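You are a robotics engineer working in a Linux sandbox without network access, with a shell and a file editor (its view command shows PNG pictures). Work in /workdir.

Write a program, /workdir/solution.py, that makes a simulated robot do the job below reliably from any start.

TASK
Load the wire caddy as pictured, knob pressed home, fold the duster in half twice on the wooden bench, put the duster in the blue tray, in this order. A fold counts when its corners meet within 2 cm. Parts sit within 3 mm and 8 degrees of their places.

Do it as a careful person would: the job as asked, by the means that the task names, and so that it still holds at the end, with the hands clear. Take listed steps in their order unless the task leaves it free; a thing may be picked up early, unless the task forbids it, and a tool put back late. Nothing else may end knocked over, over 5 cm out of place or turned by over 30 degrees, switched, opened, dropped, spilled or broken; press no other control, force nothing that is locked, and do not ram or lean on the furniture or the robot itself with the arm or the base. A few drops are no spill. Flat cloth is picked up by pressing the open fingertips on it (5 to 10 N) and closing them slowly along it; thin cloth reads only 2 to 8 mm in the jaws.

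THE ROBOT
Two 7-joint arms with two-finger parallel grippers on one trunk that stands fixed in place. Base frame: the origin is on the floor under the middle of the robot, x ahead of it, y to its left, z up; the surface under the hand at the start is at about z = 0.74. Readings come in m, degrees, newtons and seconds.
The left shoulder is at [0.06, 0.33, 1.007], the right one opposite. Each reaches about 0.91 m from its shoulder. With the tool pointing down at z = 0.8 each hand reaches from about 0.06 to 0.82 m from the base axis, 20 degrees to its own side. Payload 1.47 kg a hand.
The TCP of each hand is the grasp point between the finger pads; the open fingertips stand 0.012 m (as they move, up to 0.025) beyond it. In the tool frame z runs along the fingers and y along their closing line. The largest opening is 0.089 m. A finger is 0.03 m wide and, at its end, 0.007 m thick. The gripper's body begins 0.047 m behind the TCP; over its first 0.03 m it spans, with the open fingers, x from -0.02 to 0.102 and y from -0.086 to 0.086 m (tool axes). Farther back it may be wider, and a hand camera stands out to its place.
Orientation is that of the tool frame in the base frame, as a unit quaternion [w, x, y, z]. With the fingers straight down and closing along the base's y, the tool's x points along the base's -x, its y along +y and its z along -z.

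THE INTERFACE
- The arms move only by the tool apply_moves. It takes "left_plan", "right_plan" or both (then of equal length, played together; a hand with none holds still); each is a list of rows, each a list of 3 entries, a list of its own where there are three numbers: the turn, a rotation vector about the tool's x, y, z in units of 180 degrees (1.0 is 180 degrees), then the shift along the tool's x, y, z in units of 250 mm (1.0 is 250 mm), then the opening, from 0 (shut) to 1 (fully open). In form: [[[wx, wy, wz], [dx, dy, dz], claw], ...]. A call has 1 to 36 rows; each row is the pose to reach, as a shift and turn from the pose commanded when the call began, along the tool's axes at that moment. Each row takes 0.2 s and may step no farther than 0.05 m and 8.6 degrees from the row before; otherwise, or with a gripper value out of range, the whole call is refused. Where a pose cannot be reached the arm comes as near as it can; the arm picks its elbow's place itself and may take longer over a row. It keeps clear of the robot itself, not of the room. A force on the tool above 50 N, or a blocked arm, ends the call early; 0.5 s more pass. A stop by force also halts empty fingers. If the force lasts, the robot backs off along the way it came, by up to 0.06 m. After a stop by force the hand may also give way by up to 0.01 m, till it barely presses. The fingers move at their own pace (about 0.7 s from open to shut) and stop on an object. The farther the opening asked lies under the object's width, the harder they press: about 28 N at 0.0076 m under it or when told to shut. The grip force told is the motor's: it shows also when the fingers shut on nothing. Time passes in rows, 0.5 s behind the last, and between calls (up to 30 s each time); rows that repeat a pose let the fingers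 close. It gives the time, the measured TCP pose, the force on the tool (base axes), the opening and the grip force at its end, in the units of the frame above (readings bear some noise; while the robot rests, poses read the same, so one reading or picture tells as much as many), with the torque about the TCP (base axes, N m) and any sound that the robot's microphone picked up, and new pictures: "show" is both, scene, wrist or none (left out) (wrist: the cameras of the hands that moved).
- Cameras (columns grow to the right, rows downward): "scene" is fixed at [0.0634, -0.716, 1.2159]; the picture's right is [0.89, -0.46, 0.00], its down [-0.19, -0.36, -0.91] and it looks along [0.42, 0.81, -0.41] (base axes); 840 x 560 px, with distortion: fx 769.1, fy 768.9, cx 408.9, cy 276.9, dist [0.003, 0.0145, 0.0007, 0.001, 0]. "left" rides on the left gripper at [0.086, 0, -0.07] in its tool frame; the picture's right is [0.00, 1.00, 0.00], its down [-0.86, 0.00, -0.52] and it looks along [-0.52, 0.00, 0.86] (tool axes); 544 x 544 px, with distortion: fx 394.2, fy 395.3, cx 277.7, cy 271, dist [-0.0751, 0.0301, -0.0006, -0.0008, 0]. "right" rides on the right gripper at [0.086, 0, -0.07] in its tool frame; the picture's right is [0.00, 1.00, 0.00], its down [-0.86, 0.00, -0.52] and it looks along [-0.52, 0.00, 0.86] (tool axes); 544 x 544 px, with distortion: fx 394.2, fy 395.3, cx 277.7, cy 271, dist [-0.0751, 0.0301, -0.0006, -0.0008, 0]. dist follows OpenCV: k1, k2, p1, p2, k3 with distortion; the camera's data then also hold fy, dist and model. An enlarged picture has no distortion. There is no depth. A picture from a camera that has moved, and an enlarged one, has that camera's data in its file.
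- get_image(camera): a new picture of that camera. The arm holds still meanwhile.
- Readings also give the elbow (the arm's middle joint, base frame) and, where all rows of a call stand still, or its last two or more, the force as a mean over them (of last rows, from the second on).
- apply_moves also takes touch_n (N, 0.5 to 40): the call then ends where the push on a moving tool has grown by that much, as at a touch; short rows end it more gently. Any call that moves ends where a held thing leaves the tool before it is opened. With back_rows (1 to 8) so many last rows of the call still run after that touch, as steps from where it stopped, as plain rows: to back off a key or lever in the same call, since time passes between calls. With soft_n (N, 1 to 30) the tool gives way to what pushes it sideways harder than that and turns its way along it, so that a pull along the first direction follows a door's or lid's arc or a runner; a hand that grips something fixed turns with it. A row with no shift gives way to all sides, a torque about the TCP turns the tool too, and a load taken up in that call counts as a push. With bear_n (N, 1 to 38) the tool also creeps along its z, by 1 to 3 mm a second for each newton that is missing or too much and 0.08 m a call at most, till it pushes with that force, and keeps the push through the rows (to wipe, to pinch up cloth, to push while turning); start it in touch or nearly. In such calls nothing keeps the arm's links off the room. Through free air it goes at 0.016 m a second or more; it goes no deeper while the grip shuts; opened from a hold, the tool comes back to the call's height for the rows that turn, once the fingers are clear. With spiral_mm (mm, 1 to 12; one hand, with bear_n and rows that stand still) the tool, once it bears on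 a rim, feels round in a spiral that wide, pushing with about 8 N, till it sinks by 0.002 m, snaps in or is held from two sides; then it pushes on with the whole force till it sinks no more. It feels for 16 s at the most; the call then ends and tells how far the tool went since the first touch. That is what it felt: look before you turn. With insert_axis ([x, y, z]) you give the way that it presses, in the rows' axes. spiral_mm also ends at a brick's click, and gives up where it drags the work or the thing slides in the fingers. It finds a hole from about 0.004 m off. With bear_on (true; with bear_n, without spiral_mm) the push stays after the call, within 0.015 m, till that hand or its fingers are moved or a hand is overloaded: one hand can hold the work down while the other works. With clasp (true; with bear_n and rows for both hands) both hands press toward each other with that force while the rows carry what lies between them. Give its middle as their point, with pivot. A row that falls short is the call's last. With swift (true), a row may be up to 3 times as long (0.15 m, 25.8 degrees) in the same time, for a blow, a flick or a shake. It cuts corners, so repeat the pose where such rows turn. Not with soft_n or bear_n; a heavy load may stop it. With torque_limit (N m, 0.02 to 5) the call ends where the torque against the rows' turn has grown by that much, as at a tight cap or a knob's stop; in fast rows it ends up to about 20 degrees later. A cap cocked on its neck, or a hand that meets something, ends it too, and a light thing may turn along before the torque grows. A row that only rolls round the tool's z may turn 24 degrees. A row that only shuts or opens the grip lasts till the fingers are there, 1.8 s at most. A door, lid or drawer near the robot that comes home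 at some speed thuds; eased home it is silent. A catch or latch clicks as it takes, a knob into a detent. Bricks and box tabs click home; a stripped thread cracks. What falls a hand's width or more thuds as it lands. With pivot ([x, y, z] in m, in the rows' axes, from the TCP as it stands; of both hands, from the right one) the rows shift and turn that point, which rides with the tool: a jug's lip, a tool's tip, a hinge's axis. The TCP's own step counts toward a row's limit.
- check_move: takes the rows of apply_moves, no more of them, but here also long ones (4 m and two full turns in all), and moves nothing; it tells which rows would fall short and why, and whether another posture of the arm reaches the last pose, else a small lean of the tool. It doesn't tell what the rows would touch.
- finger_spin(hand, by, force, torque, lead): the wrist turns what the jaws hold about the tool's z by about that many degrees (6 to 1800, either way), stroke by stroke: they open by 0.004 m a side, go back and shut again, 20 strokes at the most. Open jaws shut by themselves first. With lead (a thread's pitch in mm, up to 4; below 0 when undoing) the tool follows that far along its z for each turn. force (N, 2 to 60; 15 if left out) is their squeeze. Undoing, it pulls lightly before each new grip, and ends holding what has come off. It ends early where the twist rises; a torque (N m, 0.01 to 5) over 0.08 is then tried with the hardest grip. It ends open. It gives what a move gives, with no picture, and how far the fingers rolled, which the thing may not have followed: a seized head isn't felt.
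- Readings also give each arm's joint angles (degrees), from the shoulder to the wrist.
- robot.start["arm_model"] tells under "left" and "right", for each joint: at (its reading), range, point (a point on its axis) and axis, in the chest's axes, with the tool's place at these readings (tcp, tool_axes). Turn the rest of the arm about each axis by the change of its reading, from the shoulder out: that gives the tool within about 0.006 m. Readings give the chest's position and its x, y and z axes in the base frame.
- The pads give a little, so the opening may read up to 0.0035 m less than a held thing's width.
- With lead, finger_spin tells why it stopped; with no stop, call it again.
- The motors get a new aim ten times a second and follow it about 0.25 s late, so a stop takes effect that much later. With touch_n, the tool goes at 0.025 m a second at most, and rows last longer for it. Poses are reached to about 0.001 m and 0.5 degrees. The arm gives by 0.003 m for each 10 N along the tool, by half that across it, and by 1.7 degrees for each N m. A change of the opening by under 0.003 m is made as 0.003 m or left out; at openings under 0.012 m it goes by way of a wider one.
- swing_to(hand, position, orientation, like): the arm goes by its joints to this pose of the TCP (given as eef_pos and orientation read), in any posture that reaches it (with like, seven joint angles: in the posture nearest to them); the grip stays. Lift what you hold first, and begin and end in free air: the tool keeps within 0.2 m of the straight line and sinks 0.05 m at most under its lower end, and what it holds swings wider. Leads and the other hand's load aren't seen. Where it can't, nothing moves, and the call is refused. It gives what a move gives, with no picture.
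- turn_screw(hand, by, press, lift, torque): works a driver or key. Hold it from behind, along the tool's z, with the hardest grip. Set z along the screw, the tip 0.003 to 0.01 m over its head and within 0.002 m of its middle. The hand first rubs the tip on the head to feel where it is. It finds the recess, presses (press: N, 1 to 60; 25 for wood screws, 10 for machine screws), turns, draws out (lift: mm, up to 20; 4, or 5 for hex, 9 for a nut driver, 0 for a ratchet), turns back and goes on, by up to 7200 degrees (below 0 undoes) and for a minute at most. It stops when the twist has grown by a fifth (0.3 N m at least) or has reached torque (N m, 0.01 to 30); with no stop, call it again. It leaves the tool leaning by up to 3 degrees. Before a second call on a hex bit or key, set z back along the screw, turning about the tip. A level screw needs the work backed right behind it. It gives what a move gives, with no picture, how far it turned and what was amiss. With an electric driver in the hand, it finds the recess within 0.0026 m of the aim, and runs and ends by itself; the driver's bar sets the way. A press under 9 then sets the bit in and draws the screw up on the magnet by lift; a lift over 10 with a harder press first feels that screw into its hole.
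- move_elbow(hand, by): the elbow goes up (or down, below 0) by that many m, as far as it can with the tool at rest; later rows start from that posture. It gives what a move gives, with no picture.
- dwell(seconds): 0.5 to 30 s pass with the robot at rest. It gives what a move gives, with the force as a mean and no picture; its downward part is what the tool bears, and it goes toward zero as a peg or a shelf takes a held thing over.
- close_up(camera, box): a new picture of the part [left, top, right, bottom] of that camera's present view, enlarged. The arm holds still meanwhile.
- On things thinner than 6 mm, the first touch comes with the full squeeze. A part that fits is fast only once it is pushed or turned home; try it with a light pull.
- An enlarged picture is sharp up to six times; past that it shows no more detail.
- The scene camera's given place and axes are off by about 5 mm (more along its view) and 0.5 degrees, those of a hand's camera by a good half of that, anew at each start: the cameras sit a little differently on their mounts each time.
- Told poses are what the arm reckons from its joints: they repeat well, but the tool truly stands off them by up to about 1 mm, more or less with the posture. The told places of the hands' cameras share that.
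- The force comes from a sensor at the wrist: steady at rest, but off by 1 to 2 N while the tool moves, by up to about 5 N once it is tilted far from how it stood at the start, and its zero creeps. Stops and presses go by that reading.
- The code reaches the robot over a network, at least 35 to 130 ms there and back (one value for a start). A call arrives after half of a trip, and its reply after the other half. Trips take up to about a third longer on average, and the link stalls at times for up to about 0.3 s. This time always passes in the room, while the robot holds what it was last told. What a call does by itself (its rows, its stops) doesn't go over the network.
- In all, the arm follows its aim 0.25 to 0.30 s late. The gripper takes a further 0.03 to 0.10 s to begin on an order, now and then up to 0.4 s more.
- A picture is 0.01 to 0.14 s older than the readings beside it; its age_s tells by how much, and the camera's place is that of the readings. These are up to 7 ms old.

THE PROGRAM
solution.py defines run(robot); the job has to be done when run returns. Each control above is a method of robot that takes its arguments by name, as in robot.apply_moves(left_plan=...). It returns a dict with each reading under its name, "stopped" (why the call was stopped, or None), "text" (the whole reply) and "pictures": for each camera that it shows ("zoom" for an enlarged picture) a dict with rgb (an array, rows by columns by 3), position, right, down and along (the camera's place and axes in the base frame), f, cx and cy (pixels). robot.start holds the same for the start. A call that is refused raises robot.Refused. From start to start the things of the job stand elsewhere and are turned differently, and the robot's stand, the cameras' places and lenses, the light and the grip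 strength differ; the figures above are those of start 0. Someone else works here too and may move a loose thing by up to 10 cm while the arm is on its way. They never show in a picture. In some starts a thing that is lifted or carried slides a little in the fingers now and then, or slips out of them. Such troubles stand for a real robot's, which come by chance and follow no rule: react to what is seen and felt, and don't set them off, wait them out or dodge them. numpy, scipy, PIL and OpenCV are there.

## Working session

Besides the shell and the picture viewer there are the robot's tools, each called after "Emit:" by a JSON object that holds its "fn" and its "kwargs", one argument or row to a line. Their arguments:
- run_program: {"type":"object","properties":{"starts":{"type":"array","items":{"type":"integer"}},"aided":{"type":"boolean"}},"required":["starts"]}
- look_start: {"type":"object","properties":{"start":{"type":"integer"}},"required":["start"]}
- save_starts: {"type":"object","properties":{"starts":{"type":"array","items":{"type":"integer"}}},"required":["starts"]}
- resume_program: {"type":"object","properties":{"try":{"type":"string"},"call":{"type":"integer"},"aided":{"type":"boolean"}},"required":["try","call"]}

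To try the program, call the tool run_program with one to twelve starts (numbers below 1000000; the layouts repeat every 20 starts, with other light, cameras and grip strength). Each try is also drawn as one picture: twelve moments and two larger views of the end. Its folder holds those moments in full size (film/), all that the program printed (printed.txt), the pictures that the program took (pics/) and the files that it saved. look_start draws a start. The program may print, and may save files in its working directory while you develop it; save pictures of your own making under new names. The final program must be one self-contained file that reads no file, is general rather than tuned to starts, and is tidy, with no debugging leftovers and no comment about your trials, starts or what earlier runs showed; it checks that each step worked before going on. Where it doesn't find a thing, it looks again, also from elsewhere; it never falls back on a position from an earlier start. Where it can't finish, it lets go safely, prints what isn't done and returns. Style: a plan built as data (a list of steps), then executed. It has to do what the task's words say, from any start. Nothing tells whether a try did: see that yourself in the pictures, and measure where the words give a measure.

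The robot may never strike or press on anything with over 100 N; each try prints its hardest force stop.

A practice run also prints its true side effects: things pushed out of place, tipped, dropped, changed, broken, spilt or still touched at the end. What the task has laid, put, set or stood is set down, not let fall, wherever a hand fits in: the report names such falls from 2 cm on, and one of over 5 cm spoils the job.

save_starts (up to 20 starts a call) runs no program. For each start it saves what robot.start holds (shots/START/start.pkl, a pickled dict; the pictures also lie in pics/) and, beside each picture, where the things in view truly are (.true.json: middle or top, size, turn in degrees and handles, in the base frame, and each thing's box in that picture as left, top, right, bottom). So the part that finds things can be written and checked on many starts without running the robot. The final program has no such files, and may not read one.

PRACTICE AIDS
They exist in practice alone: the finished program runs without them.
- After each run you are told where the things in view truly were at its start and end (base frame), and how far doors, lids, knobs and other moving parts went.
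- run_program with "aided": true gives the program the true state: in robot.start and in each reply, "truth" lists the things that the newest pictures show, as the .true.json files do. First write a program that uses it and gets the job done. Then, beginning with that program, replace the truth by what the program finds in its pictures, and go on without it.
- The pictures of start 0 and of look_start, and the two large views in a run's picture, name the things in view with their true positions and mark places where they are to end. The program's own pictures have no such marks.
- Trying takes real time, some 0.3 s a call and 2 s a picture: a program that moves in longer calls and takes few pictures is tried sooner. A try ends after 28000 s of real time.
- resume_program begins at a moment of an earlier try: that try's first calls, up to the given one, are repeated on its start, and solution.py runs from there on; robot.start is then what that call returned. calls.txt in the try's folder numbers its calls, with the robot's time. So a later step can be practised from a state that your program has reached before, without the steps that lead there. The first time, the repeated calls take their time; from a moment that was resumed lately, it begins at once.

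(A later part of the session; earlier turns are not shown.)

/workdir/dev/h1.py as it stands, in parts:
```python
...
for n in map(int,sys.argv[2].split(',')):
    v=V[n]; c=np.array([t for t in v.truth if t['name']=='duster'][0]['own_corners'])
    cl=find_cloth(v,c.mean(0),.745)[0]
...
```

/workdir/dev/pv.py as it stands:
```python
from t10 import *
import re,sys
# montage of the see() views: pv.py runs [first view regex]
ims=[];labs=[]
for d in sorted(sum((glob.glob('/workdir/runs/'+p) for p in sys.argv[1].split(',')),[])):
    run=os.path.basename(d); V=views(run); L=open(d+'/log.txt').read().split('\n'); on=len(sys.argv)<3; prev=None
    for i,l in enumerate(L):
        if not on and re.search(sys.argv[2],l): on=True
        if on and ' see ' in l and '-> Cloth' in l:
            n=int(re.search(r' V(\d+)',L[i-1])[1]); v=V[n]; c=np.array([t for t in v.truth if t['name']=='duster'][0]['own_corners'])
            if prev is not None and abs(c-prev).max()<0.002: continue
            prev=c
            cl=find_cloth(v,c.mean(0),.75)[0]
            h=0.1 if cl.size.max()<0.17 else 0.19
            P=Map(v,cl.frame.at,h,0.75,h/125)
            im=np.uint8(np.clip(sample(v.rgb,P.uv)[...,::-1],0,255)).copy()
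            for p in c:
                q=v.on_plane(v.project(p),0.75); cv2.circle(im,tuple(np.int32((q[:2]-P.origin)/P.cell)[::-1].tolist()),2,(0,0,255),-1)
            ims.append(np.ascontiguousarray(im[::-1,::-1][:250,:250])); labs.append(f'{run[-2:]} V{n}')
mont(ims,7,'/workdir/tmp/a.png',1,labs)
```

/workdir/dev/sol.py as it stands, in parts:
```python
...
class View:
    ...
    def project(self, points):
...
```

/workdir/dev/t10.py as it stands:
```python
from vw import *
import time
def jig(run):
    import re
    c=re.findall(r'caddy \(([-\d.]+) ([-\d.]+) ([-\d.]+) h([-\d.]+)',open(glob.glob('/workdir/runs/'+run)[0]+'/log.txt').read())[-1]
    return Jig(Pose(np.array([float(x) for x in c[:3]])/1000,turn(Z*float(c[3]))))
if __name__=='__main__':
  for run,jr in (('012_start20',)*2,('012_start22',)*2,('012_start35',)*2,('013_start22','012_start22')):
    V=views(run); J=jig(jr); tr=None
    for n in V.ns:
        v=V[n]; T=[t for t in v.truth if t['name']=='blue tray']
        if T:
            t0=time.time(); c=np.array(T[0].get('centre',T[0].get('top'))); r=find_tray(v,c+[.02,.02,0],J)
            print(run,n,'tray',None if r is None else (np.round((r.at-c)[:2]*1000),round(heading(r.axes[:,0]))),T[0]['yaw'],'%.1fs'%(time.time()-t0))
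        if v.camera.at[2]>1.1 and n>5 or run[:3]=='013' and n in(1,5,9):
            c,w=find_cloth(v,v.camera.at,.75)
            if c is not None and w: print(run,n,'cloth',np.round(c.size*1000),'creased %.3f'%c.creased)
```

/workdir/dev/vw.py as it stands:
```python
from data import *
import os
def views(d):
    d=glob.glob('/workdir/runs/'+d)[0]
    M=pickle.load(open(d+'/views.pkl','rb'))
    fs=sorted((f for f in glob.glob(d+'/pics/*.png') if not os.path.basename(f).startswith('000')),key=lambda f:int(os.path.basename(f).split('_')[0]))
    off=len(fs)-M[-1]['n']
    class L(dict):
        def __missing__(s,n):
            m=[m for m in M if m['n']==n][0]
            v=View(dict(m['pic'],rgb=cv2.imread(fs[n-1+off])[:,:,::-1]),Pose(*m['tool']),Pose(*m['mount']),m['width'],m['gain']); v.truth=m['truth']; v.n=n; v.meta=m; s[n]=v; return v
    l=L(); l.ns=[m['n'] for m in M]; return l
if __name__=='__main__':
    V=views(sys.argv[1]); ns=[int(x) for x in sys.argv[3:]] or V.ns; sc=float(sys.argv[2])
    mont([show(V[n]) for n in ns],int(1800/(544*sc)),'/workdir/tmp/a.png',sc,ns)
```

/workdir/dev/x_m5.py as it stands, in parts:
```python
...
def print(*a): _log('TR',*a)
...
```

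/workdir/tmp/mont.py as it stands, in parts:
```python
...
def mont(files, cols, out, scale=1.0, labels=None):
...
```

```bash
cd /workdir/dev; sed -n '/STEP duster folded twice/,$p' /workdir/runs/030*141*/log.txt | cut -c1-210 | head -50;  sed -n '/STEP duster folded twice/,/STEP duster in the/p' /workdir/runs/030*167*/log.txt | cut -c1-210 | head -50; python3 pv.py '030_start141,030_start146,030_start167' 'STEP duster folded once'
```

```text
 387.2 === STEP duster folded twice real 909
 390.4    mv r <330.7 -470.1 1019.7 y170 l0.0,0.1> F[0.5, -0.1, 0.1] w36.4 J31,-50,-41  
 393.4    mv l <363.9 19.2 1096.5 y180 l-0.3,-20.9> F[0.1, 0.5, -0.5] w88.8 J37,-20,13  
 393.4   V48 left TRUE [[290, 154, 747], [293, -112, 744], [290, -111, 750], [287, 148, 753]] 0.52 0.76
 393.4 see 2 -> Cloth (354.8 18.6 0.0 h0.5 l0.0,0.0) size [138. 273.] sides [137. 137. 271. 266.] area 0.0365 cr 0.000
 393.4 is_block Cloth (354.8 18.6 0.0 h0.5 l0.0,0.0) size [138. 273.] sides [137. 137. 271. 266.] area 0.0365 cr 0.000 [0.138 0.27] -> True
 396.7    mv l <342.9 141.5 827.9 y-179 l-8.9,-0.5> F[0.4, 0.3, -0.2] w50.0 J41,-13,-10  
 396.7   V49 left TRUE [[290, 154, 747], [293, -112, 744], [290, -111, 750], [287, 148, 753]] 0.52 0.76
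 396.7 shows_in V49 -> True
 397.9    mv l <341.0 140.5 791.7 y-179 l-9.1,-0.1> F[-0.1, 0.7, -0.3] w50.0 J43,-6,-11  
 399.5    mv l <342.4 140.7 768.5 y-180 l-9.1,-0.1> F[-0.1, 0.6, 0.0] w50.0 J45,0,-11 {'touch_n': 12} 
 399.5 come_down -> None
 400.7    fg l <342.4 140.6 767.2 y-180 l-8.8,-0.0> F[-3.0, 2.7, 8.6] w50.8 J45,0,-11 {'bear_n': 6} 
 404.8    fg l <341.7 129.3 767.4 y-180 l-28.7,-0.2> F[-1.3, 1.0, 4.7] w8.8 J41,1,-12  
 404.8 scoop -> None
 407.8    mv l <342.9 -50.6 838.5 y-180 l9.4,-0.1> F[-0.1, 0.9, 0.5] w6.4 J44,16,11  
 407.8   V50 left TRUE [[306, -22, 793], [292, -110, 744], [289, -109, 750], [296, -30, 823]] 0.25 0.835
 407.8 edge_shift [0.3437, -0.1163, 0.0] -0.004
 410.2    mv l <343.8 -81.3 786.4 y-180 l22.3,0.3> F[0.7, 0.8, 3.9] w6.4 J51,34,9  
 411.8    fg l <343.7 -80.9 785.4 y-180 l22.3,0.3> F[-0.4, 1.1, 1.1] w36.4 J51,34,9  
 414.1    mv l <343.0 -99.0 899.6 y-180 l22.3,0.3> F[-0.4, 1.3, 0.8] w36.4 J52,28,10  
 414.1 fold_over -> None
 414.1 fold_twice -> None
 414.1 === STEP duster in the tray real 995
 416.7    mv l <300.0 18.7 1096.1 y180 l-0.2,-21.2> F[-0.2, 0.7, -0.6] w88.8 J52,-26,8  
 417.9    SWING l <300.3 17.7 1096.0 y180 l-0.2,-21.2> F[-0.2, 0.5, -0.6] w88.8 J33,-28,22  
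 417.9   V51 left TRUE [[285, -118, 760], [288, -109, 743], [284, -108, 748], [286, -131, 755]] 0.26 0.771
 417.9 see 3 -> Cloth (350.8 -61.4 0.0 h0.0 l0.0,0.0) size [138. 148.] sides [137. 136. 141. 147.] area 0.0196 cr 0.000
 417.9 is_block Cloth (350.8 -61.4 0.0 h0.0 l0.0,0.0) size [138. 148.] sides [137. 136. 141. 147.] area 0.0196 cr 0.000 [0.135 0.137] -> True
 421.4    mv l <329.7 470.7 1019.9 y-150 l-0.1,0.1> F[0.0, 0.9, 0.0] w88.8 J14,-41,-31  
 423.0    mv r <341.7 -298.0 1096.8 y180 l0.1,-21.4> F[-0.1, -0.6, -0.2] w88.8 J37,-60,-15  
 423.0   V52 right TRUE [[285, -118, 760], [288, -109, 743], [284, -108, 748], [286, -131, 755]] 0.26 0.771
 423.0 find_tray [0.398, -0.2984] -> (398.0 -298.4 744.0 h2.0 l0.0,0.0)
 426.4    mv r <341.5 -121.9 827.2 y-180 l10.4,0.5> F[0.1, -0.4, -0.5] w57.6 J59,-12,-27  
 426.4   V53 right TRUE [[285, -118, 760], [288, -109, 743], [284, -108, 748], [286, -131, 755]] 0.26 0.771
 426.4 shows_in V53 -> True
 427.7    mv r <343.1 -121.9 792.9 y180 l10.7,-0.1> F[0.4, -0.5, -0.5] w57.6 J63,-5,-30  
 429.5    mv r <343.7 -121.1 768.6 y-180 l11.0,-0.2> F[-0.2, -1.4, 3.1] w58.0 J65,1,-29 {'touch_n': 12} 
 429.5 come_down -> None
 430.7    fg r <343.6 -120.5 767.5 y-180 l10.8,0.0> F[-3.5, -2.9, 10.9] w58.8 J66,2,-29 {'bear_n': 8} 
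 435.8    fg r <344.2 -108.8 770.0 y-180 l36.3,-0.1> F[-0.2, -1.8, 9.4] w7.6 J56,4,-28  
 435.8 !! scoop SETBACK the duster is not in the fingers
 436.6    mv r <344.2 -108.8 769.9 y-180 l36.3,-0.1> F[0.1, -1.8, 9.1] w7.6 J56,4,-28  
 439.6    fg r <344.8 -107.9 772.8 y-180 l36.2,-0.1> F[-0.2, -0.8, 2.2] w36.4 J56,3,-28  
 442.0    mv r <341.6 -140.0 892.9 y-180 l36.1,-0.2> F[0.4, -0.6, -0.4] w36.4 J39,-27,-21  
 442.0      OFF right <344.7 -137.4 900.0 y-180 l36.2,-0.1> [39.6 -27.7 -21.9 161.6 40.3 38.7 -12.1] 
 442.0 !! FAILED Setback('the duster is not in the fingers')
 442.0 === END real 1082
 352.9 === STEP duster folded twice real 828
 356.1    mv r <327.5 -469.2 1022.6 y170 l-0.1,0.0> F[0.1, 0.5, -0.5] w36.4 J53,-68,-46  
 356.1      OFF right <330.0 -470.0 1020.0 y170 l0.0,0.0> [53 -68.8 -46.9 134.5 -44.2 101.6 31] 
 358.1    SWING r <327.8 -469.0 1022.9 y170 l-0.4,-0.1> F[0.2, 0.3, -0.3] w36.4 J-2,-37,-19  
 361.2    mv l <496.4 111.9 1096.1 y-180 l0.0,-21.0> F[0.7, 0.3, 0.3] w88.7 J-40,-28,57  
 361.2   V44 left TRUE [[423, 246, 744], [426, -22, 746], [425, -20, 752], [422, 240, 750]] 0.5 0.76
 361.2 see 2 -> Cloth (488.7 110.9 0.0 h0.9 l0.0,0.0) size [138. 274.] sides [138. 136. 272. 269.] area 0.0366 cr 0.000
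 361.2 is_block Cloth (488.7 110.9 0.0 h0.9 l0.0,0.0) size [138. 274.] sides [138. 136. 272. 269.] area 0.0366 cr 0.000 [0.138 0.27] -> True
 364.6    mv l <476.0 234.3 826.6 y-179 l-9.1,-0.1> F[0.2, -0.4, -0.3] w50.0 J-42,6,51  
 364.6   V45 left TRUE [[423, 246, 744], [426, -22, 746], [425, -20, 752], [422, 240, 750]] 0.5 0.76
 364.6 shows_in V45 -> True
 366.0    mv l <474.3 234.4 793.1 y-179 l-9.1,-0.2> F[0.4, 0.0, 0.2] w50.0 J-41,14,50  
 367.9    mv l <474.9 234.6 768.0 y-179 l-9.1,-0.3> F[0.5, 0.0, 0.3] w50.0 J-36,18,44 {'touch_n': 12} 
 367.9 come_down -> None
 369.2    fg l <475.2 235.1 766.9 y-179 l-8.8,-0.2> F[-2.9, 1.0, 6.3] w50.3 J-36,18,44 {'bear_n': 6} 
 373.9    fg l <475.0 222.3 766.9 y-180 l-29.0,-0.4> F[-0.4, 1.0, 6.2] w9.5 J-58,31,60  
 373.9 scoop -> None
 377.0    mv l <478.5 40.5 837.5 y-179 l9.8,0.3> F[1.0, 0.3, 0.2] w8.0 J-3,28,46  
 377.0      OFF left <477.9 39.6 840.8 y-180 l9.3,0.2> [-3.5 28.8 46.2 109.8 -32 60.7 59.7] 
 377.0   V46 left TRUE [[437, 66, 823], [425, -18, 746], [424, -16, 752], [434, 57, 834]] 0.27 0.837
 377.0 edge_shift [0.4789, -0.0259, 0.0] -0.00675
 380.3    mv l <476.9 11.2 786.7 y-180 l21.9,0.0> F[0.5, 0.0, 0.4] w8.0 J12,42,38  
 382.0    fg l <477.2 11.4 785.7 y-180 l21.9,0.0> F[0.1, 0.2, 0.3] w36.0 J12,42,38  
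 384.3    mv l <477.3 -7.4 899.9 y-180 l21.9,0.0> F[0.3, 0.2, 0.0] w36.0 J13,35,42  
 384.3 fold_over -> None
 384.3 fold_twice -> None
 384.3 === STEP duster in the tray real 918
```

View /workdir/tmp/a.png

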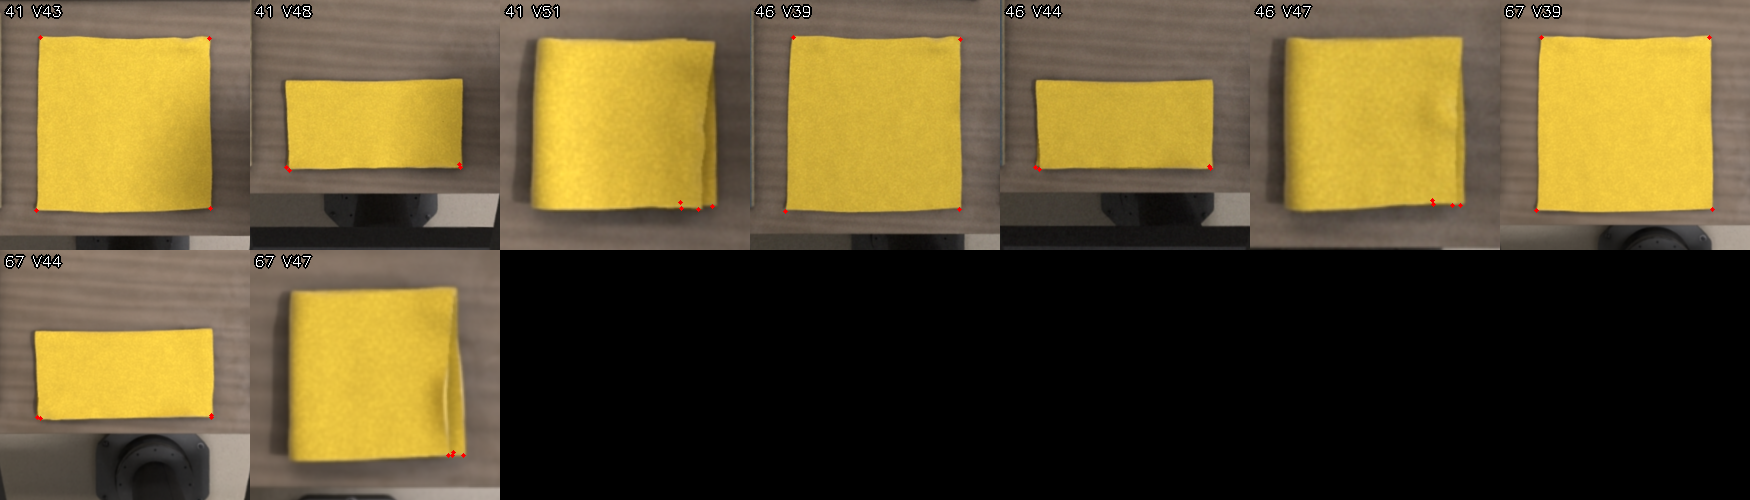

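```bash
cd /workdir/dev; cat > f3.py <<'E'
import sys,glob,re,numpy as np,ast
rows=[]
for d in sorted(sum((glob.glob('/workdir/runs/'+p) for p in sys.argv[1].split(',')),[])):
    try: L=open(d+'/log.txt').read().split('\n')
    except: continue
    for a in [i for i,l in enumerate(L) if 'STEP duster folded twice' in l]:
      try:
        b=next(i for i,l in enumerate(L) if i>a and ('fold_twice ->' in l or 'FAILED' in l))
        if 'FAILED' in L[b]: continue
        T=lambda l: np.array(ast.literal_eval(re.search(r'TRUE (\[\[.*\]\])',l)[1]),float)
        S=L[a:b]
        if any('unfold' in l for l in S): continue
        H=T(next(l for l in S if 'TRUE' in l)); Q=T(next(l for l in L[b:] if 'TRUE' in l))
        h=np.radians(float(re.search(r' h(-?[\d.]+)',next(l for l in S if ' see ' in l))[1])); u=np.array([-np.sin(h),np.cos(h),0])
        o=np.argsort(H@u); r=sorted(o[:2],key=lambda k:H[k,2]); l_=sorted(o[2:],key=lambda k:-H[k,2]); o=r+l_; H,Q=H[o],Q[o]
        i=next(i for i,l in enumerate(S) if 'scoop ->' in l)
        P=lambda l:[float(x) for x in re.search(r'<([-\d.]+) ([-\d.]+) ([-\d.]+) y-?\d+ l([-\d.]+).*F\[.*, (.*?)\] w([\d.]+)',l).groups()]
        be,g,m=P(S[i-2]),P(S[i-1]),P(S[i+1])
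        rows.append((m[5],d[-12:].replace('_start','/'),'x%.0f y%4.0f'%tuple(g[:2]),'bear z%.1f F%4.1f'%(be[2],be[4]),'end z%.1f F%4.1f w%4.1f'%(g[2],g[4],g[5]),'air w%.1f'%m[5],'pre L3-L4 %3.0f z%s'%((H[2]-H[3])@u,np.int32(H[2:,2]-740)),'Q',np.int32(np.round((Q[1:]-Q[0])@u))))
      except StopIteration: pass
for r in sorted(rows,key=lambda r:r[0]): print(*r[1:])
E
python3 f3.py '019*,02*,03*'
```

```text
/020/88 x390 y 205 bear z765.6 F 8.5 end z768.6 F 9.5 w 7.6 air w5.6 pre L3-L4  -5 z[12  6] Q [ 0 -6 11]
/020/83 x441 y 162 bear z766.0 F 6.1 end z768.4 F10.5 w 8.4 air w6.4 pre L3-L4  -6 z[11  5] Q [  0 -17  -4]
030/141 x342 y 129 bear z767.2 F 8.6 end z767.4 F 4.7 w 8.8 air w6.4 pre L3-L4  -6 z[13  7] Q [  1 -22  -9]
030/146 x342 y 235 bear z767.3 F 4.7 end z767.8 F 3.5 w 8.7 air w6.5 pre L3-L4  -7 z[12  7] Q [  0 -19 -11]
021/108 x388 y 211 bear z766.4 F12.4 end z766.5 F 6.6 w 7.4 air w6.6 pre L3-L4  -9 z[11  6] Q [-5 -7  4]
/020/84 x388 y 122 bear z767.2 F 6.9 end z766.4 F 6.2 w 7.3 air w6.7 pre L3-L4  -9 z[14  5] Q [-2 -6  6]
021/103 x438 y 170 bear z766.9 F 7.0 end z766.2 F 4.5 w 7.6 air w6.7 pre L3-L4  -9 z[14  5] Q [-4 -7  4]
025/126 x334 y 231 bear z767.5 F 6.4 end z766.8 F 1.3 w 7.1 air w6.7 pre L3-L4 -11 z[9 7] Q [-4 -6  3]
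025/134 x387 y 122 bear z767.0 F 7.4 end z766.3 F 5.1 w 7.2 air w6.7 pre L3-L4  -9 z[10  6] Q [-5 -8  2]
/020/96 x344 y  55 bear z765.5 F 9.8 end z768.2 F11.7 w 8.4 air w6.8 pre L3-L4  -7 z[8 3] Q [  1 -13  -1]
021/101 x336 y 131 bear z766.9 F 6.7 end z766.4 F 1.5 w 7.6 air w6.8 pre L3-L4 -13 z[14  7] Q [-3 -6  4]
021/112 x438 y 176 bear z766.9 F 8.4 end z766.5 F 6.4 w 7.5 air w6.8 pre L3-L4  -9 z[10  5] Q [-4 -8  3]
025/120 x338 y 224 bear z766.3 F10.5 end z766.6 F 1.7 w 7.5 air w6.9 pre L3-L4 -11 z[9 4] Q [-5 -8  3]
021/104 x388 y 128 bear z766.0 F 7.6 end z765.1 F 7.0 w 7.5 air w7.1 pre L3-L4 -10 z[9 5] Q [-3 -6  4]
021/118 x387 y 171 bear z766.6 F 8.6 end z766.3 F 7.4 w 7.7 air w7.1 pre L3-L4  -9 z[11  4] Q [-5 -8  2]
025/137 x383 y 179 bear z766.4 F 7.5 end z765.9 F 5.2 w 7.7 air w7.1 pre L3-L4 -11 z[10  6] Q [-3 -6  4]
/020/80 x339 y 218 bear z764.6 F13.3 end z767.8 F11.6 w 9.6 air w7.2 pre L3-L4  -8 z[11  6] Q [ -4 -13  -1]
/020/86 x339 y 221 bear z764.9 F13.5 end z768.5 F 9.6 w 8.1 air w7.2 pre L3-L4  -9 z[10  5] Q [ -3 -17  -7]
025/136 x341 y  60 bear z767.2 F 7.2 end z766.6 F 5.6 w 8.0 air w7.2 pre L3-L4 -12 z[11  6] Q [-2 -3  6]
025/129 x384 y  82 bear z767.1 F 5.1 end z766.4 F 4.8 w 7.6 air w7.3 pre L3-L4 -11 z[10  7] Q [-6 -9  1]
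021/100 x333 y 230 bear z765.9 F13.3 end z766.2 F11.6 w 8.2 air w7.4 pre L3-L4 -14 z[10  6] Q [-6 -9 -1]
025/122 x435 y 214 bear z767.5 F 5.6 end z767.0 F 6.5 w 9.5 air w7.6 pre L3-L4  -6 z[8 4] Q [ 0 -3 10]
030/145 x446 y  92 bear z767.1 F 5.1 end z766.8 F 5.5 w 8.7 air w7.6 pre L3-L4  -1 z[12  3] Q [ 6 -2 17]
030/147 x477 y 222 bear z766.7 F 7.8 end z767.1 F 5.2 w 9.2 air w7.6 pre L3-L4  -2 z[10  4] Q [ 7 -4 12]
/020/85 x445 y  77 bear z766.3 F 7.2 end z767.2 F 5.2 w 8.3 air w7.9 pre L3-L4  -9 z[10  5] Q [ -5 -15   0]
021/106 x337 y 236 bear z766.4 F10.9 end z766.8 F10.7 w 8.6 air w7.9 pre L3-L4  -7 z[14  6] Q [-3 -5  7]
021/111 x444 y  81 bear z767.1 F 7.5 end z766.9 F 5.4 w 9.2 air w8.0 pre L3-L4  -6 z[14  7] Q [-3 -6  8]
025/125 x439 y  80 bear z766.4 F 7.9 end z766.4 F 6.2 w 9.2 air w8.0 pre L3-L4  -3 z[12  6] Q [ 2  2 15]
025/139 x439 y 232 bear z766.9 F 6.9 end z766.7 F 4.6 w 8.8 air w8.0 pre L3-L4  -5 z[9 3] Q [ 1  0 14]
030/150 x341 y 171 bear z767.1 F 6.7 end z767.9 F 1.9 w 9.0 air w8.0 pre L3-L4  -2 z[13  7] Q [ 5 -1 13]
030/158 x390 y 172 bear z767.1 F 7.9 end z766.8 F 5.9 w 9.7 air w8.0 pre L3-L4  -2 z[12  6] Q [ 4 -2 12]
030/167 x475 y 222 bear z766.9 F 6.3 end z766.9 F 6.2 w 9.5 air w8.0 pre L3-L4  -6 z[10  4] Q [ 3 -3 10]
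030/144 x394 y 130 bear z767.3 F 6.7 end z767.0 F 7.0 w 9.2 air w8.4 pre L3-L4  -6 z[11  5] Q [ 3  0 11]
030/170 x338 y 177 bear z766.6 F 8.6 end z766.7 F 3.7 w 8.8 air w8.4 pre L3-L4  -7 z[10  4] Q [ 1 -4  9]
030/140 x340 y 231 bear z766.9 F 8.7 end z766.6 F 7.8 w 9.2 air w8.5 pre L3-L4  -6 z[10  5] Q [ 2  1 13]
025/121 x338 y 124 bear z767.1 F 7.1 end z767.3 F 4.6 w10.8 air w9.2 pre L3-L4  -8 z[10  5] Q [-2 -3  7]
/020/81 x334 y 116 bear z766.4 F 5.9 end z767.4 F 4.9 w10.0 air w9.6 pre L3-L4 -12 z[9 6] Q [-4 -5  1]
025/123 x441 y 170 bear z767.1 F 7.0 end z767.3 F 6.8 w10.0 air w10.0 pre L3-L4 -10 z[11  6] Q [-2 -2  7]
030/152 x439 y 176 bear z766.9 F 7.6 end z766.9 F 8.5 w10.3 air w10.0 pre L3-L4  -8 z[10  5] Q [ 0 -3  8]
/020/92 x444 y 184 bear z767.2 F 8.3 end z767.6 F 8.4 w10.1 air w10.1 pre L3-L4  -9 z[14  6] Q [-3 -2  8]
021/102 x438 y 220 bear z766.8 F 9.8 end z767.5 F 8.1 w10.8 air w10.3 pre L3-L4  -6 z[12  5] Q [ 0 -4  8]
021/105 x445 y  84 bear z766.4 F 8.3 end z767.2 F 6.9 w10.9 air w10.4 pre L3-L4  -7 z[10  5] Q [-2 -5  7]
021/109 x394 y  82 bear z766.6 F 8.6 end z766.8 F 9.5 w10.4 air w10.4 pre L3-L4  -7 z[10  5] Q [-2 -2  9]
025/133 x388 y 175 bear z766.7 F 8.4 end z767.1 F 7.3 w10.4 air w10.4 pre L3-L4  -9 z[10  6] Q [-5 -8  4]
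```

```bash
cd /workdir/dev; cat > mv.py <<'E'
from t10 import *
import sys
ims=[];labs=[]
for a in sys.argv[1:]:
    r,n=a.split(':'); r=r.replace('/','_start'); v=views(r)[int(n)]
    im=np.uint8(np.clip(v.rgb[...,::-1],0,255)).copy()
    for p in [t for t in v.truth if t['name']=='duster'][0]['own_corners']: cv2.circle(im,tuple(np.int32(v.project(np.array(p))).tolist()),4,(0,0,255),-1)
    ims.append(im); labs.append(a)
mont(ims,4,'/workdir/tmp/a.png',0.8,labs)
E
for s in 150 170; do grep -B1 edge_shift /workdir/runs/030_start$s/log.txt | grep -o 'V[0-9]* left' | tail -1; done; python3 mv.py 030/141:50 030/146:46 030/167:46 030/150:$(grep -B1 edge_shift /workdir/runs/030_start150/log.txt | grep -o 'V[0-9]* left' | tail -1 | tr -dc 0-9)
```

```text
V57 left
V56 left
```

View /workdir/tmp/a.png

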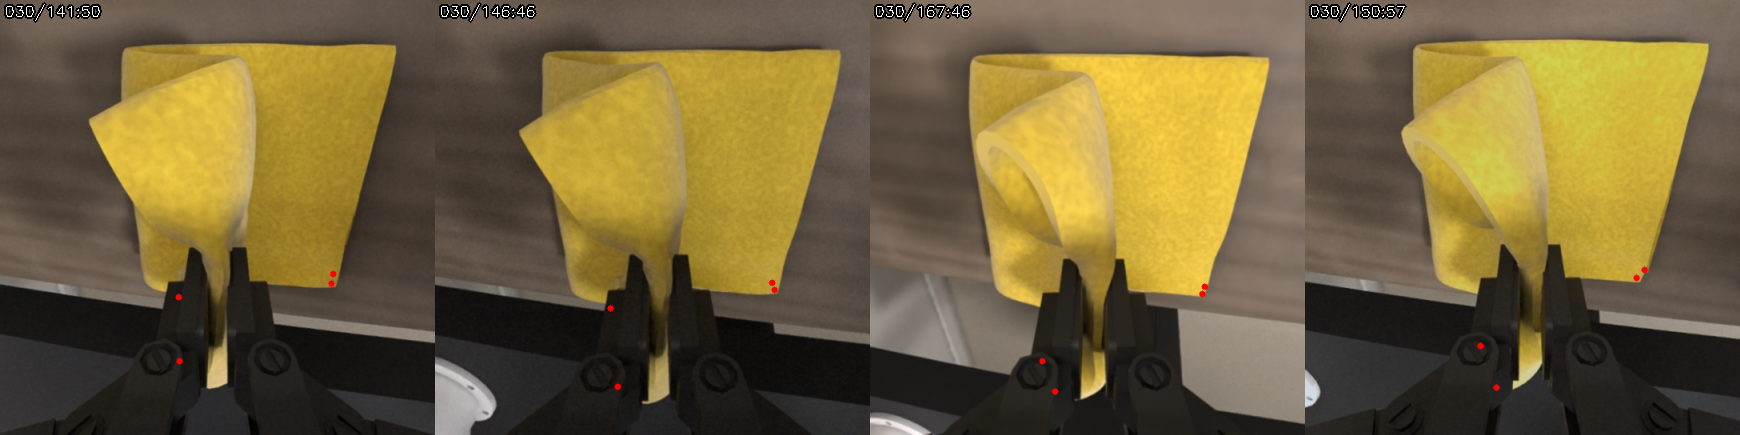

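```bash
cd /workdir/runs; for r in $(ls | cut -c1-3 | sort -u); do f=$(ls -d ${r}_* | head -1); echo $r $(ls -d ${r}_* | wc -l) $(grep -h "^TWO_LAYERS\|^FOUR_LAYERS" $f/solution.py 2>/dev/null| tr '\n' ' '); done | tail -22; cd ../dev; cat exp.py; cat x_t3.py x_t3r.py; cat x_m5.py
```

```text
009 1
010 1
011 2
012 3 TWO_LAYERS = Pinch(tilt=18, opening=0.042, bite=0.032, force=8, least=0.0075) FOUR_LAYERS = Pinch(tilt=28, opening=0.058, bite=0.040, force=9, least=0.0095)
013 1 TWO_LAYERS = Pinch(tilt=18, opening=0.042, bite=0.032, force=8, least=0.0075) FOUR_LAYERS = Pinch(tilt=28, opening=0.058, bite=0.040, force=9, least=0.0095)
014 8 TWO_LAYERS = Pinch(layers=2, tilt=18, opening=0.042, bite=0.032, overhang=0.029, force=8, least=0.0078)
015 1 TWO_LAYERS = Scoop(layers=2, height=0.009, bite=0.032, tilt=28, least=0.0055) FOUR_LAYERS = Scoop(layers=3, height=0.016, bite=0.044, tilt=42, least=0.0078)
016 12 TWO_LAYERS = Scoop(layers=2, height=0.009, bite=0.032, tilt=28, least=0.0055) FOUR_LAYERS = Scoop(layers=3, height=0.016, bite=0.044, tilt=42, least=0.0078)
017 4 TWO_LAYERS = Scoop(layers=2, height=0.009, bite=0.032, tilt=28, least=0.0055) FOUR_LAYERS = Scoop(layers=3, height=0.016, bite=0.044, tilt=42, least=0.0078)
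018 8 TWO_LAYERS = Scoop(layers=2, height=0.009, bite=0.046, tilt=28, force=6, least=0.0055) FOUR_LAYERS = Scoop(layers=3, height=0.016, bite=0.044, tilt=42, force=3, least=0.0078)
019 6 TWO_LAYERS = Scoop(layers=2, height=0.009, bite=0.046, tilt=28, force=6, least=0.0055) FOUR_LAYERS = Scoop(layers=3, height=0.016, bite=0.044, tilt=42, force=3, least=0.0078)
020 10 TWO_LAYERS = Scoop(layers=2, height=0.009, bite=0.046, tilt=28, force=6, least=0.0055) FOUR_LAYERS = Scoop(layers=3, height=0.016, bite=0.044, tilt=42, force=3, least=0.0078)
021 12 TWO_LAYERS = Scoop(layers=2, height=0.009, bite=0.039, tilt=28, force=6, least=0.0055) FOUR_LAYERS = Scoop(layers=3, height=0.016, bite=0.044, tilt=42, force=3, least=0.0078)
022 1 TWO_LAYERS = Scoop(layers=2, height=0.009, bite=0.039, tilt=28, force=6, least=0.0055) FOUR_LAYERS = Scoop(layers=3, height=0.016, bite=0.044, tilt=42, force=3, least=0.0078)
023 1 TWO_LAYERS = Scoop(layers=2, height=0.009, bite=0.039, tilt=28, force=6, least=0.0055) FOUR_LAYERS = Scoop(layers=3, height=0.016, bite=0.044, tilt=42, force=3, least=0.0078)
024 1 TWO_LAYERS = Scoop(layers=2, height=0.009, bite=0.039, tilt=28, force=6, least=0.0055) FOUR_LAYERS = Scoop(layers=3, height=0.016, bite=0.044, tilt=42, force=3, least=0.0078)
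025 12 TWO_LAYERS = Scoop(layers=2, height=0.009, bite=0.039, tilt=28, force=6, least=0.0055) FOUR_LAYERS = Scoop(layers=3, height=0.012, bite=0.046, tilt=36, force=8, least=0.0078)
026 1 TWO_LAYERS = Scoop(layers=2, height=0.009, bite=0.039, tilt=28, force=6, least=0.0055) FOUR_LAYERS = Scoop(layers=3, height=0.012, bite=0.046, tilt=36, force=8, least=0.0078)
027 1 TWO_LAYERS = Scoop(layers=2, height=0.009, bite=0.039, tilt=28, force=6, least=0.0055) FOUR_LAYERS = Scoop(layers=3, height=0.012, bite=0.046, tilt=36, force=8, least=0.0078)
028 1 TWO_LAYERS = Scoop(layers=2, height=0.009, bite=0.039, tilt=28, force=6, least=0.0055) FOUR_LAYERS = Scoop(layers=3, height=0.012, bite=0.046, tilt=36, force=8, least=0.0078)
029 1 TWO_LAYERS = Scoop(layers=2, height=0.009, bite=0.039, tilt=28, force=6, least=0.0055) FOUR_LAYERS = Scoop(layers=3, height=0.012, bite=0.046, tilt=36, force=8, least=0.0078)
030 12 TWO_LAYERS = Scoop(layers=2, height=0.009, bite=0.039, aside=0.012, tilt=28, force=6, least=0.0055) FOUR_LAYERS = Scoop(layers=3, height=0.012, bite=0.046, aside=0.008, tilt=36, force=8, least=0.0078)
import sys,pickle,glob,re,numpy as np
# usage: exp.py <run dir> <script>  -> solution.py that resumes with that run's calibration
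exec(open('/workdir/dev/build.py').read().split("if __name__")[0])
M=pickle.load(open(glob.glob('/workdir/runs/'+sys.argv[1])[0]+'/views.pkl','rb'))
cal={m['side']:([np.array(x).tolist() for x in m['mount']],m['gain'].tolist()) for m in M}
c=re.findall(r'caddy \(([-\d.]+) ([-\d.]+) ([-\d.]+) h([-\d.]+)',open(glob.glob('/workdir/runs/'+sys.argv[1])[0]+'/log.txt').read())[-1]
pre=f'''
def setup(robot):
    rig=Rig(robot)
    for s,(m,g) in {cal!r}.items(): rig.mounts[s]=Pose(*m); rig.gains[s]=np.float32(g)
    loader=Loader(rig); loader.jig=Jig(Pose(np.array({[float(x) for x in c[:3]]})/1000,turn(Z*{c[3]})))
    return rig,loader,Folder(rig,loader)
def truth(name='duster'):
    return ([t for t in _S['truth'] or [] if t['name']==name]+[None])[0]
def say(tag):
    d=truth()
    if d is None: print(tag,'unseen'); return
    c=np.array(d['own_corners']); print(tag,np.int32(np.round(c*1000)).tolist(),'spread %.0f 2d %.0f'%(1000*length(c[:,None]-c).max(),1000*length((c[:,None]-c)[...,:2]).max()),d['lies_open'],d['top_z'])
'''
open('/workdir/solution.py','w').write(src+open('/workdir/dev/hook.py').read()+pre+open(sys.argv[2]).read()+''.join('\n'+a+'\n' for a in sys.argv[3:]))
def offs(tag,frame,extra=''):
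    d=truth(); c=np.array(d['own_corners']); c=frame.into(c)[[1,2,3,0]]; z=c[:,2]-.74; y0=c[0,1]; c=(c-c[0])*1000
    print(tag,'L1 %.0f'%(y0*1000),'y',np.int32(np.round(c[1:,1])),'x',np.int32(np.round(c[1:,0])),'z',np.int32(np.round(z*1000)),'=%.0f'%length((c[:,None]-c)[...,:2]).max(),'top',d['top_z'],extra)
def transfer(f,cloth,place,P):
    rig=f.rig; sc=FOUR_LAYERS._replace(**P['sc']); off=P.get('off',0.012); side='right'
    ahead,inward=cloth.frame.axes[:,0],cloth.frame.axes[:,1]
    stages = list(scoop_stages(cloth.rim(-inward, cloth.frame.at - ahead * off), inward, heading(-ahead), sc))
    f.come_down(cloth, {side: stages[0][0]}, stages[0][1], sc.layers, 14)
    rig.fingers({side: [stages[0][1]] * 3}, bear_n=sc.force)
    rise = Z * (rig.pose(side).at - stages[0][0].at); F=rig.force(side)[2]
    rig.apply({side + "_plan": [rig.row(side, hand.moved(rise), width) for hand, width in stages[1:]]}, {})
    rig.fingers({side: [0.004, 0]}); w=rig.width('right')
    if VERB: rig.look(side); offs('  grip',cloth.frame)
    f.carry({"right": [rig.pose("right").moved(rise) for rise in ([0, 0.03, 0.07], [0, 0.04, 0.14])]}, 0.025)
    at=lambda y,h: by_tips(place.out([-off,y,h]),heading(-place.axes[:,0]),pointing(place.axes[:,1],P['tilt']))
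    f.carry({'right':[at(P['path'][0][0],0.15)]},0.025); w2=rig.width('right')
    if VERB: rig.look(side); offs('  hang',cloth.frame)
    f.carry({'right':[at(*p) for p in P['path']]},0.012)
    if VERB: rig.look(side); offs('  down',place)
    f.last_seen=place.at
    if P.get('rev'):
        back=list(scoop_stages(place.out([-off,P['path'][-1][0]-sc.bite+0.005,0]),place.axes[:,1],heading(-place.axes[:,0]),sc))[::-1]
        up=Z*(place.at[2]-BENCH_Z+P['rev']); rig.opening[side]=back[-1][1]
        rig.apply({side + "_plan": [rig.row(side, hand.moved(up), max(width*(k>0),0)) for k,(hand, width) in enumerate(back)]}, {})
        rig.move(side,rig.pose(side).moved(Z*0.03),rig.pose(side).at_height(CLEAR_Z),step=0.02)
    else:
        upper = rig.pose("right").axes[:, 1] * np.sign(rig.pose("right").axes[2, 1])
        rig.fingers({"right": [0.016, 0.024, 0.030]}, {"right": [upper * shift for shift in (0.002, 0.006, 0.009)]})
        f.release(["right"], 0.030)
    return 'rise %.1f F%.1f w%.1f %.1f'%(rise[2]*1000,F,w*1000,w2*1000)
def trial(f,PS):
    cloth=f.see(3); offs('start',cloth.frame); home=Pose(point(cloth.frame.at,BENCH_Z),cloth.frame.axes)
    for P in PS:
        e=transfer(f,cloth,home,P); cloth=f.see(3); offs('after',cloth.frame,e+' s%s'%np.round(cloth.sides()[1]*1000))
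        if not cloth.is_block(QUARTER): break
P0=[(0.06,0.10),(-0.02,0.025),(-0.033,0.014)]
def run(robot):
    rig,loader,f=setup(robot); _S['cloth']=1; f.see_tray(); trial(f,PS)
def offs(tag,frame,extra=''):
    d=truth(); c=np.array(d['own_corners']); c=frame.into(c)[[1,2,3,0]]; z=c[:,2]-.74; y0=c[0,1]; c=(c-c[0])*1000
    print(tag,'L1 %.0f'%(y0*1000),'y',np.int32(np.round(c[1:,1])),'x',np.int32(np.round(c[1:,0])),'z',np.int32(np.round(z*1000)),'=%.0f'%length((c[:,None]-c)[...,:2]).max(),'top',d['top_z'],extra)
def transfer(f,cloth,place,P):
    rig=f.rig; sc=FOUR_LAYERS._replace(**P['sc']); off=P.get('off',0.012); side='right'
    ahead,inward=cloth.frame.axes[:,0],cloth.frame.axes[:,1]
    stages = list(scoop_stages(cloth.rim(-inward, cloth.frame.at - ahead * off), inward, heading(-ahead), sc))
    f.come_down(cloth, {side: stages[0][0]}, stages[0][1], sc.layers, 14)
    rig.fingers({side: [stages[0][1]] * 3}, bear_n=sc.force)
    rise = Z * (rig.pose(side).at - stages[0][0].at); F=rig.force(side)[2]
    rig.apply({side + "_plan": [rig.row(side, hand.moved(rise), width) for hand, width in stages[1:]]}, {})
    rig.fingers({side: [0.004, 0]}); w=rig.width('right')
    if VERB: rig.look(side); offs('  grip',cloth.frame)
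    f.carry({"right": [rig.pose("right").moved(rise) for rise in ([0, 0.03, 0.07], [0, 0.04, 0.14])]}, 0.025)
    at=lambda y,h: by_tips(place.out([-off,y,h]),heading(-place.axes[:,0]),pointing(place.axes[:,1],P['tilt']))
    f.carry({'right':[at(P['path'][0][0],0.15)]},0.025); w2=rig.width('right')
    if VERB: rig.look(side); offs('  hang',cloth.frame)
    f.carry({'right':[at(*p) for p in P['path']]},0.012)
    if VERB: rig.look(side); offs('  down',place)
    f.last_seen=place.at
    upper = rig.pose("right").axes[:, 1] * np.sign(rig.pose("right").axes[2, 1])
    rig.fingers({"right": [0.016, 0.024, 0.030]}, {"right": [upper * shift for shift in (0.002, 0.006, 0.009)]})
    f.release(["right"], 0.030)
    return 'rise %.1f F%.1f w%.1f %.1f'%(rise[2]*1000,F,w*1000,w2*1000)
def trial(f,PS):
    cloth=f.see(3); offs('start',cloth.frame); home=Pose(point(cloth.frame.at,BENCH_Z),cloth.frame.axes)
    for P in PS:
        e=transfer(f,cloth,home,P); cloth=f.see(3); offs('after',cloth.frame,e+' s%s'%np.round(cloth.sides()[1]*1000))
        if not cloth.is_block(QUARTER): break
P0=[(0.06,0.10),(-0.02,0.025),(-0.033,0.014)]

def truth(name='duster'):
    return ([t for t in _S['truth'] or [] if t['name']==name]+[None])[0]
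def print(*a): _log('TR',*a)
ROUNDS=4; VERB=0
def more(self):
    k=int(abs(self.rig.mounts['left'].at[0])*1e6)%len(VARS); _log('VARIANT',str(k)); trial(self,VARS[k])
Folder.more=more
one=lambda s,n=2: s._replace(attempts=n)
PLAN=PLAN[:1]+[one(s) for s in PLAN[10:13]]+[Step('more','folder','more',(),1)]+[one(s,1) for s in PLAN[13:]]
```

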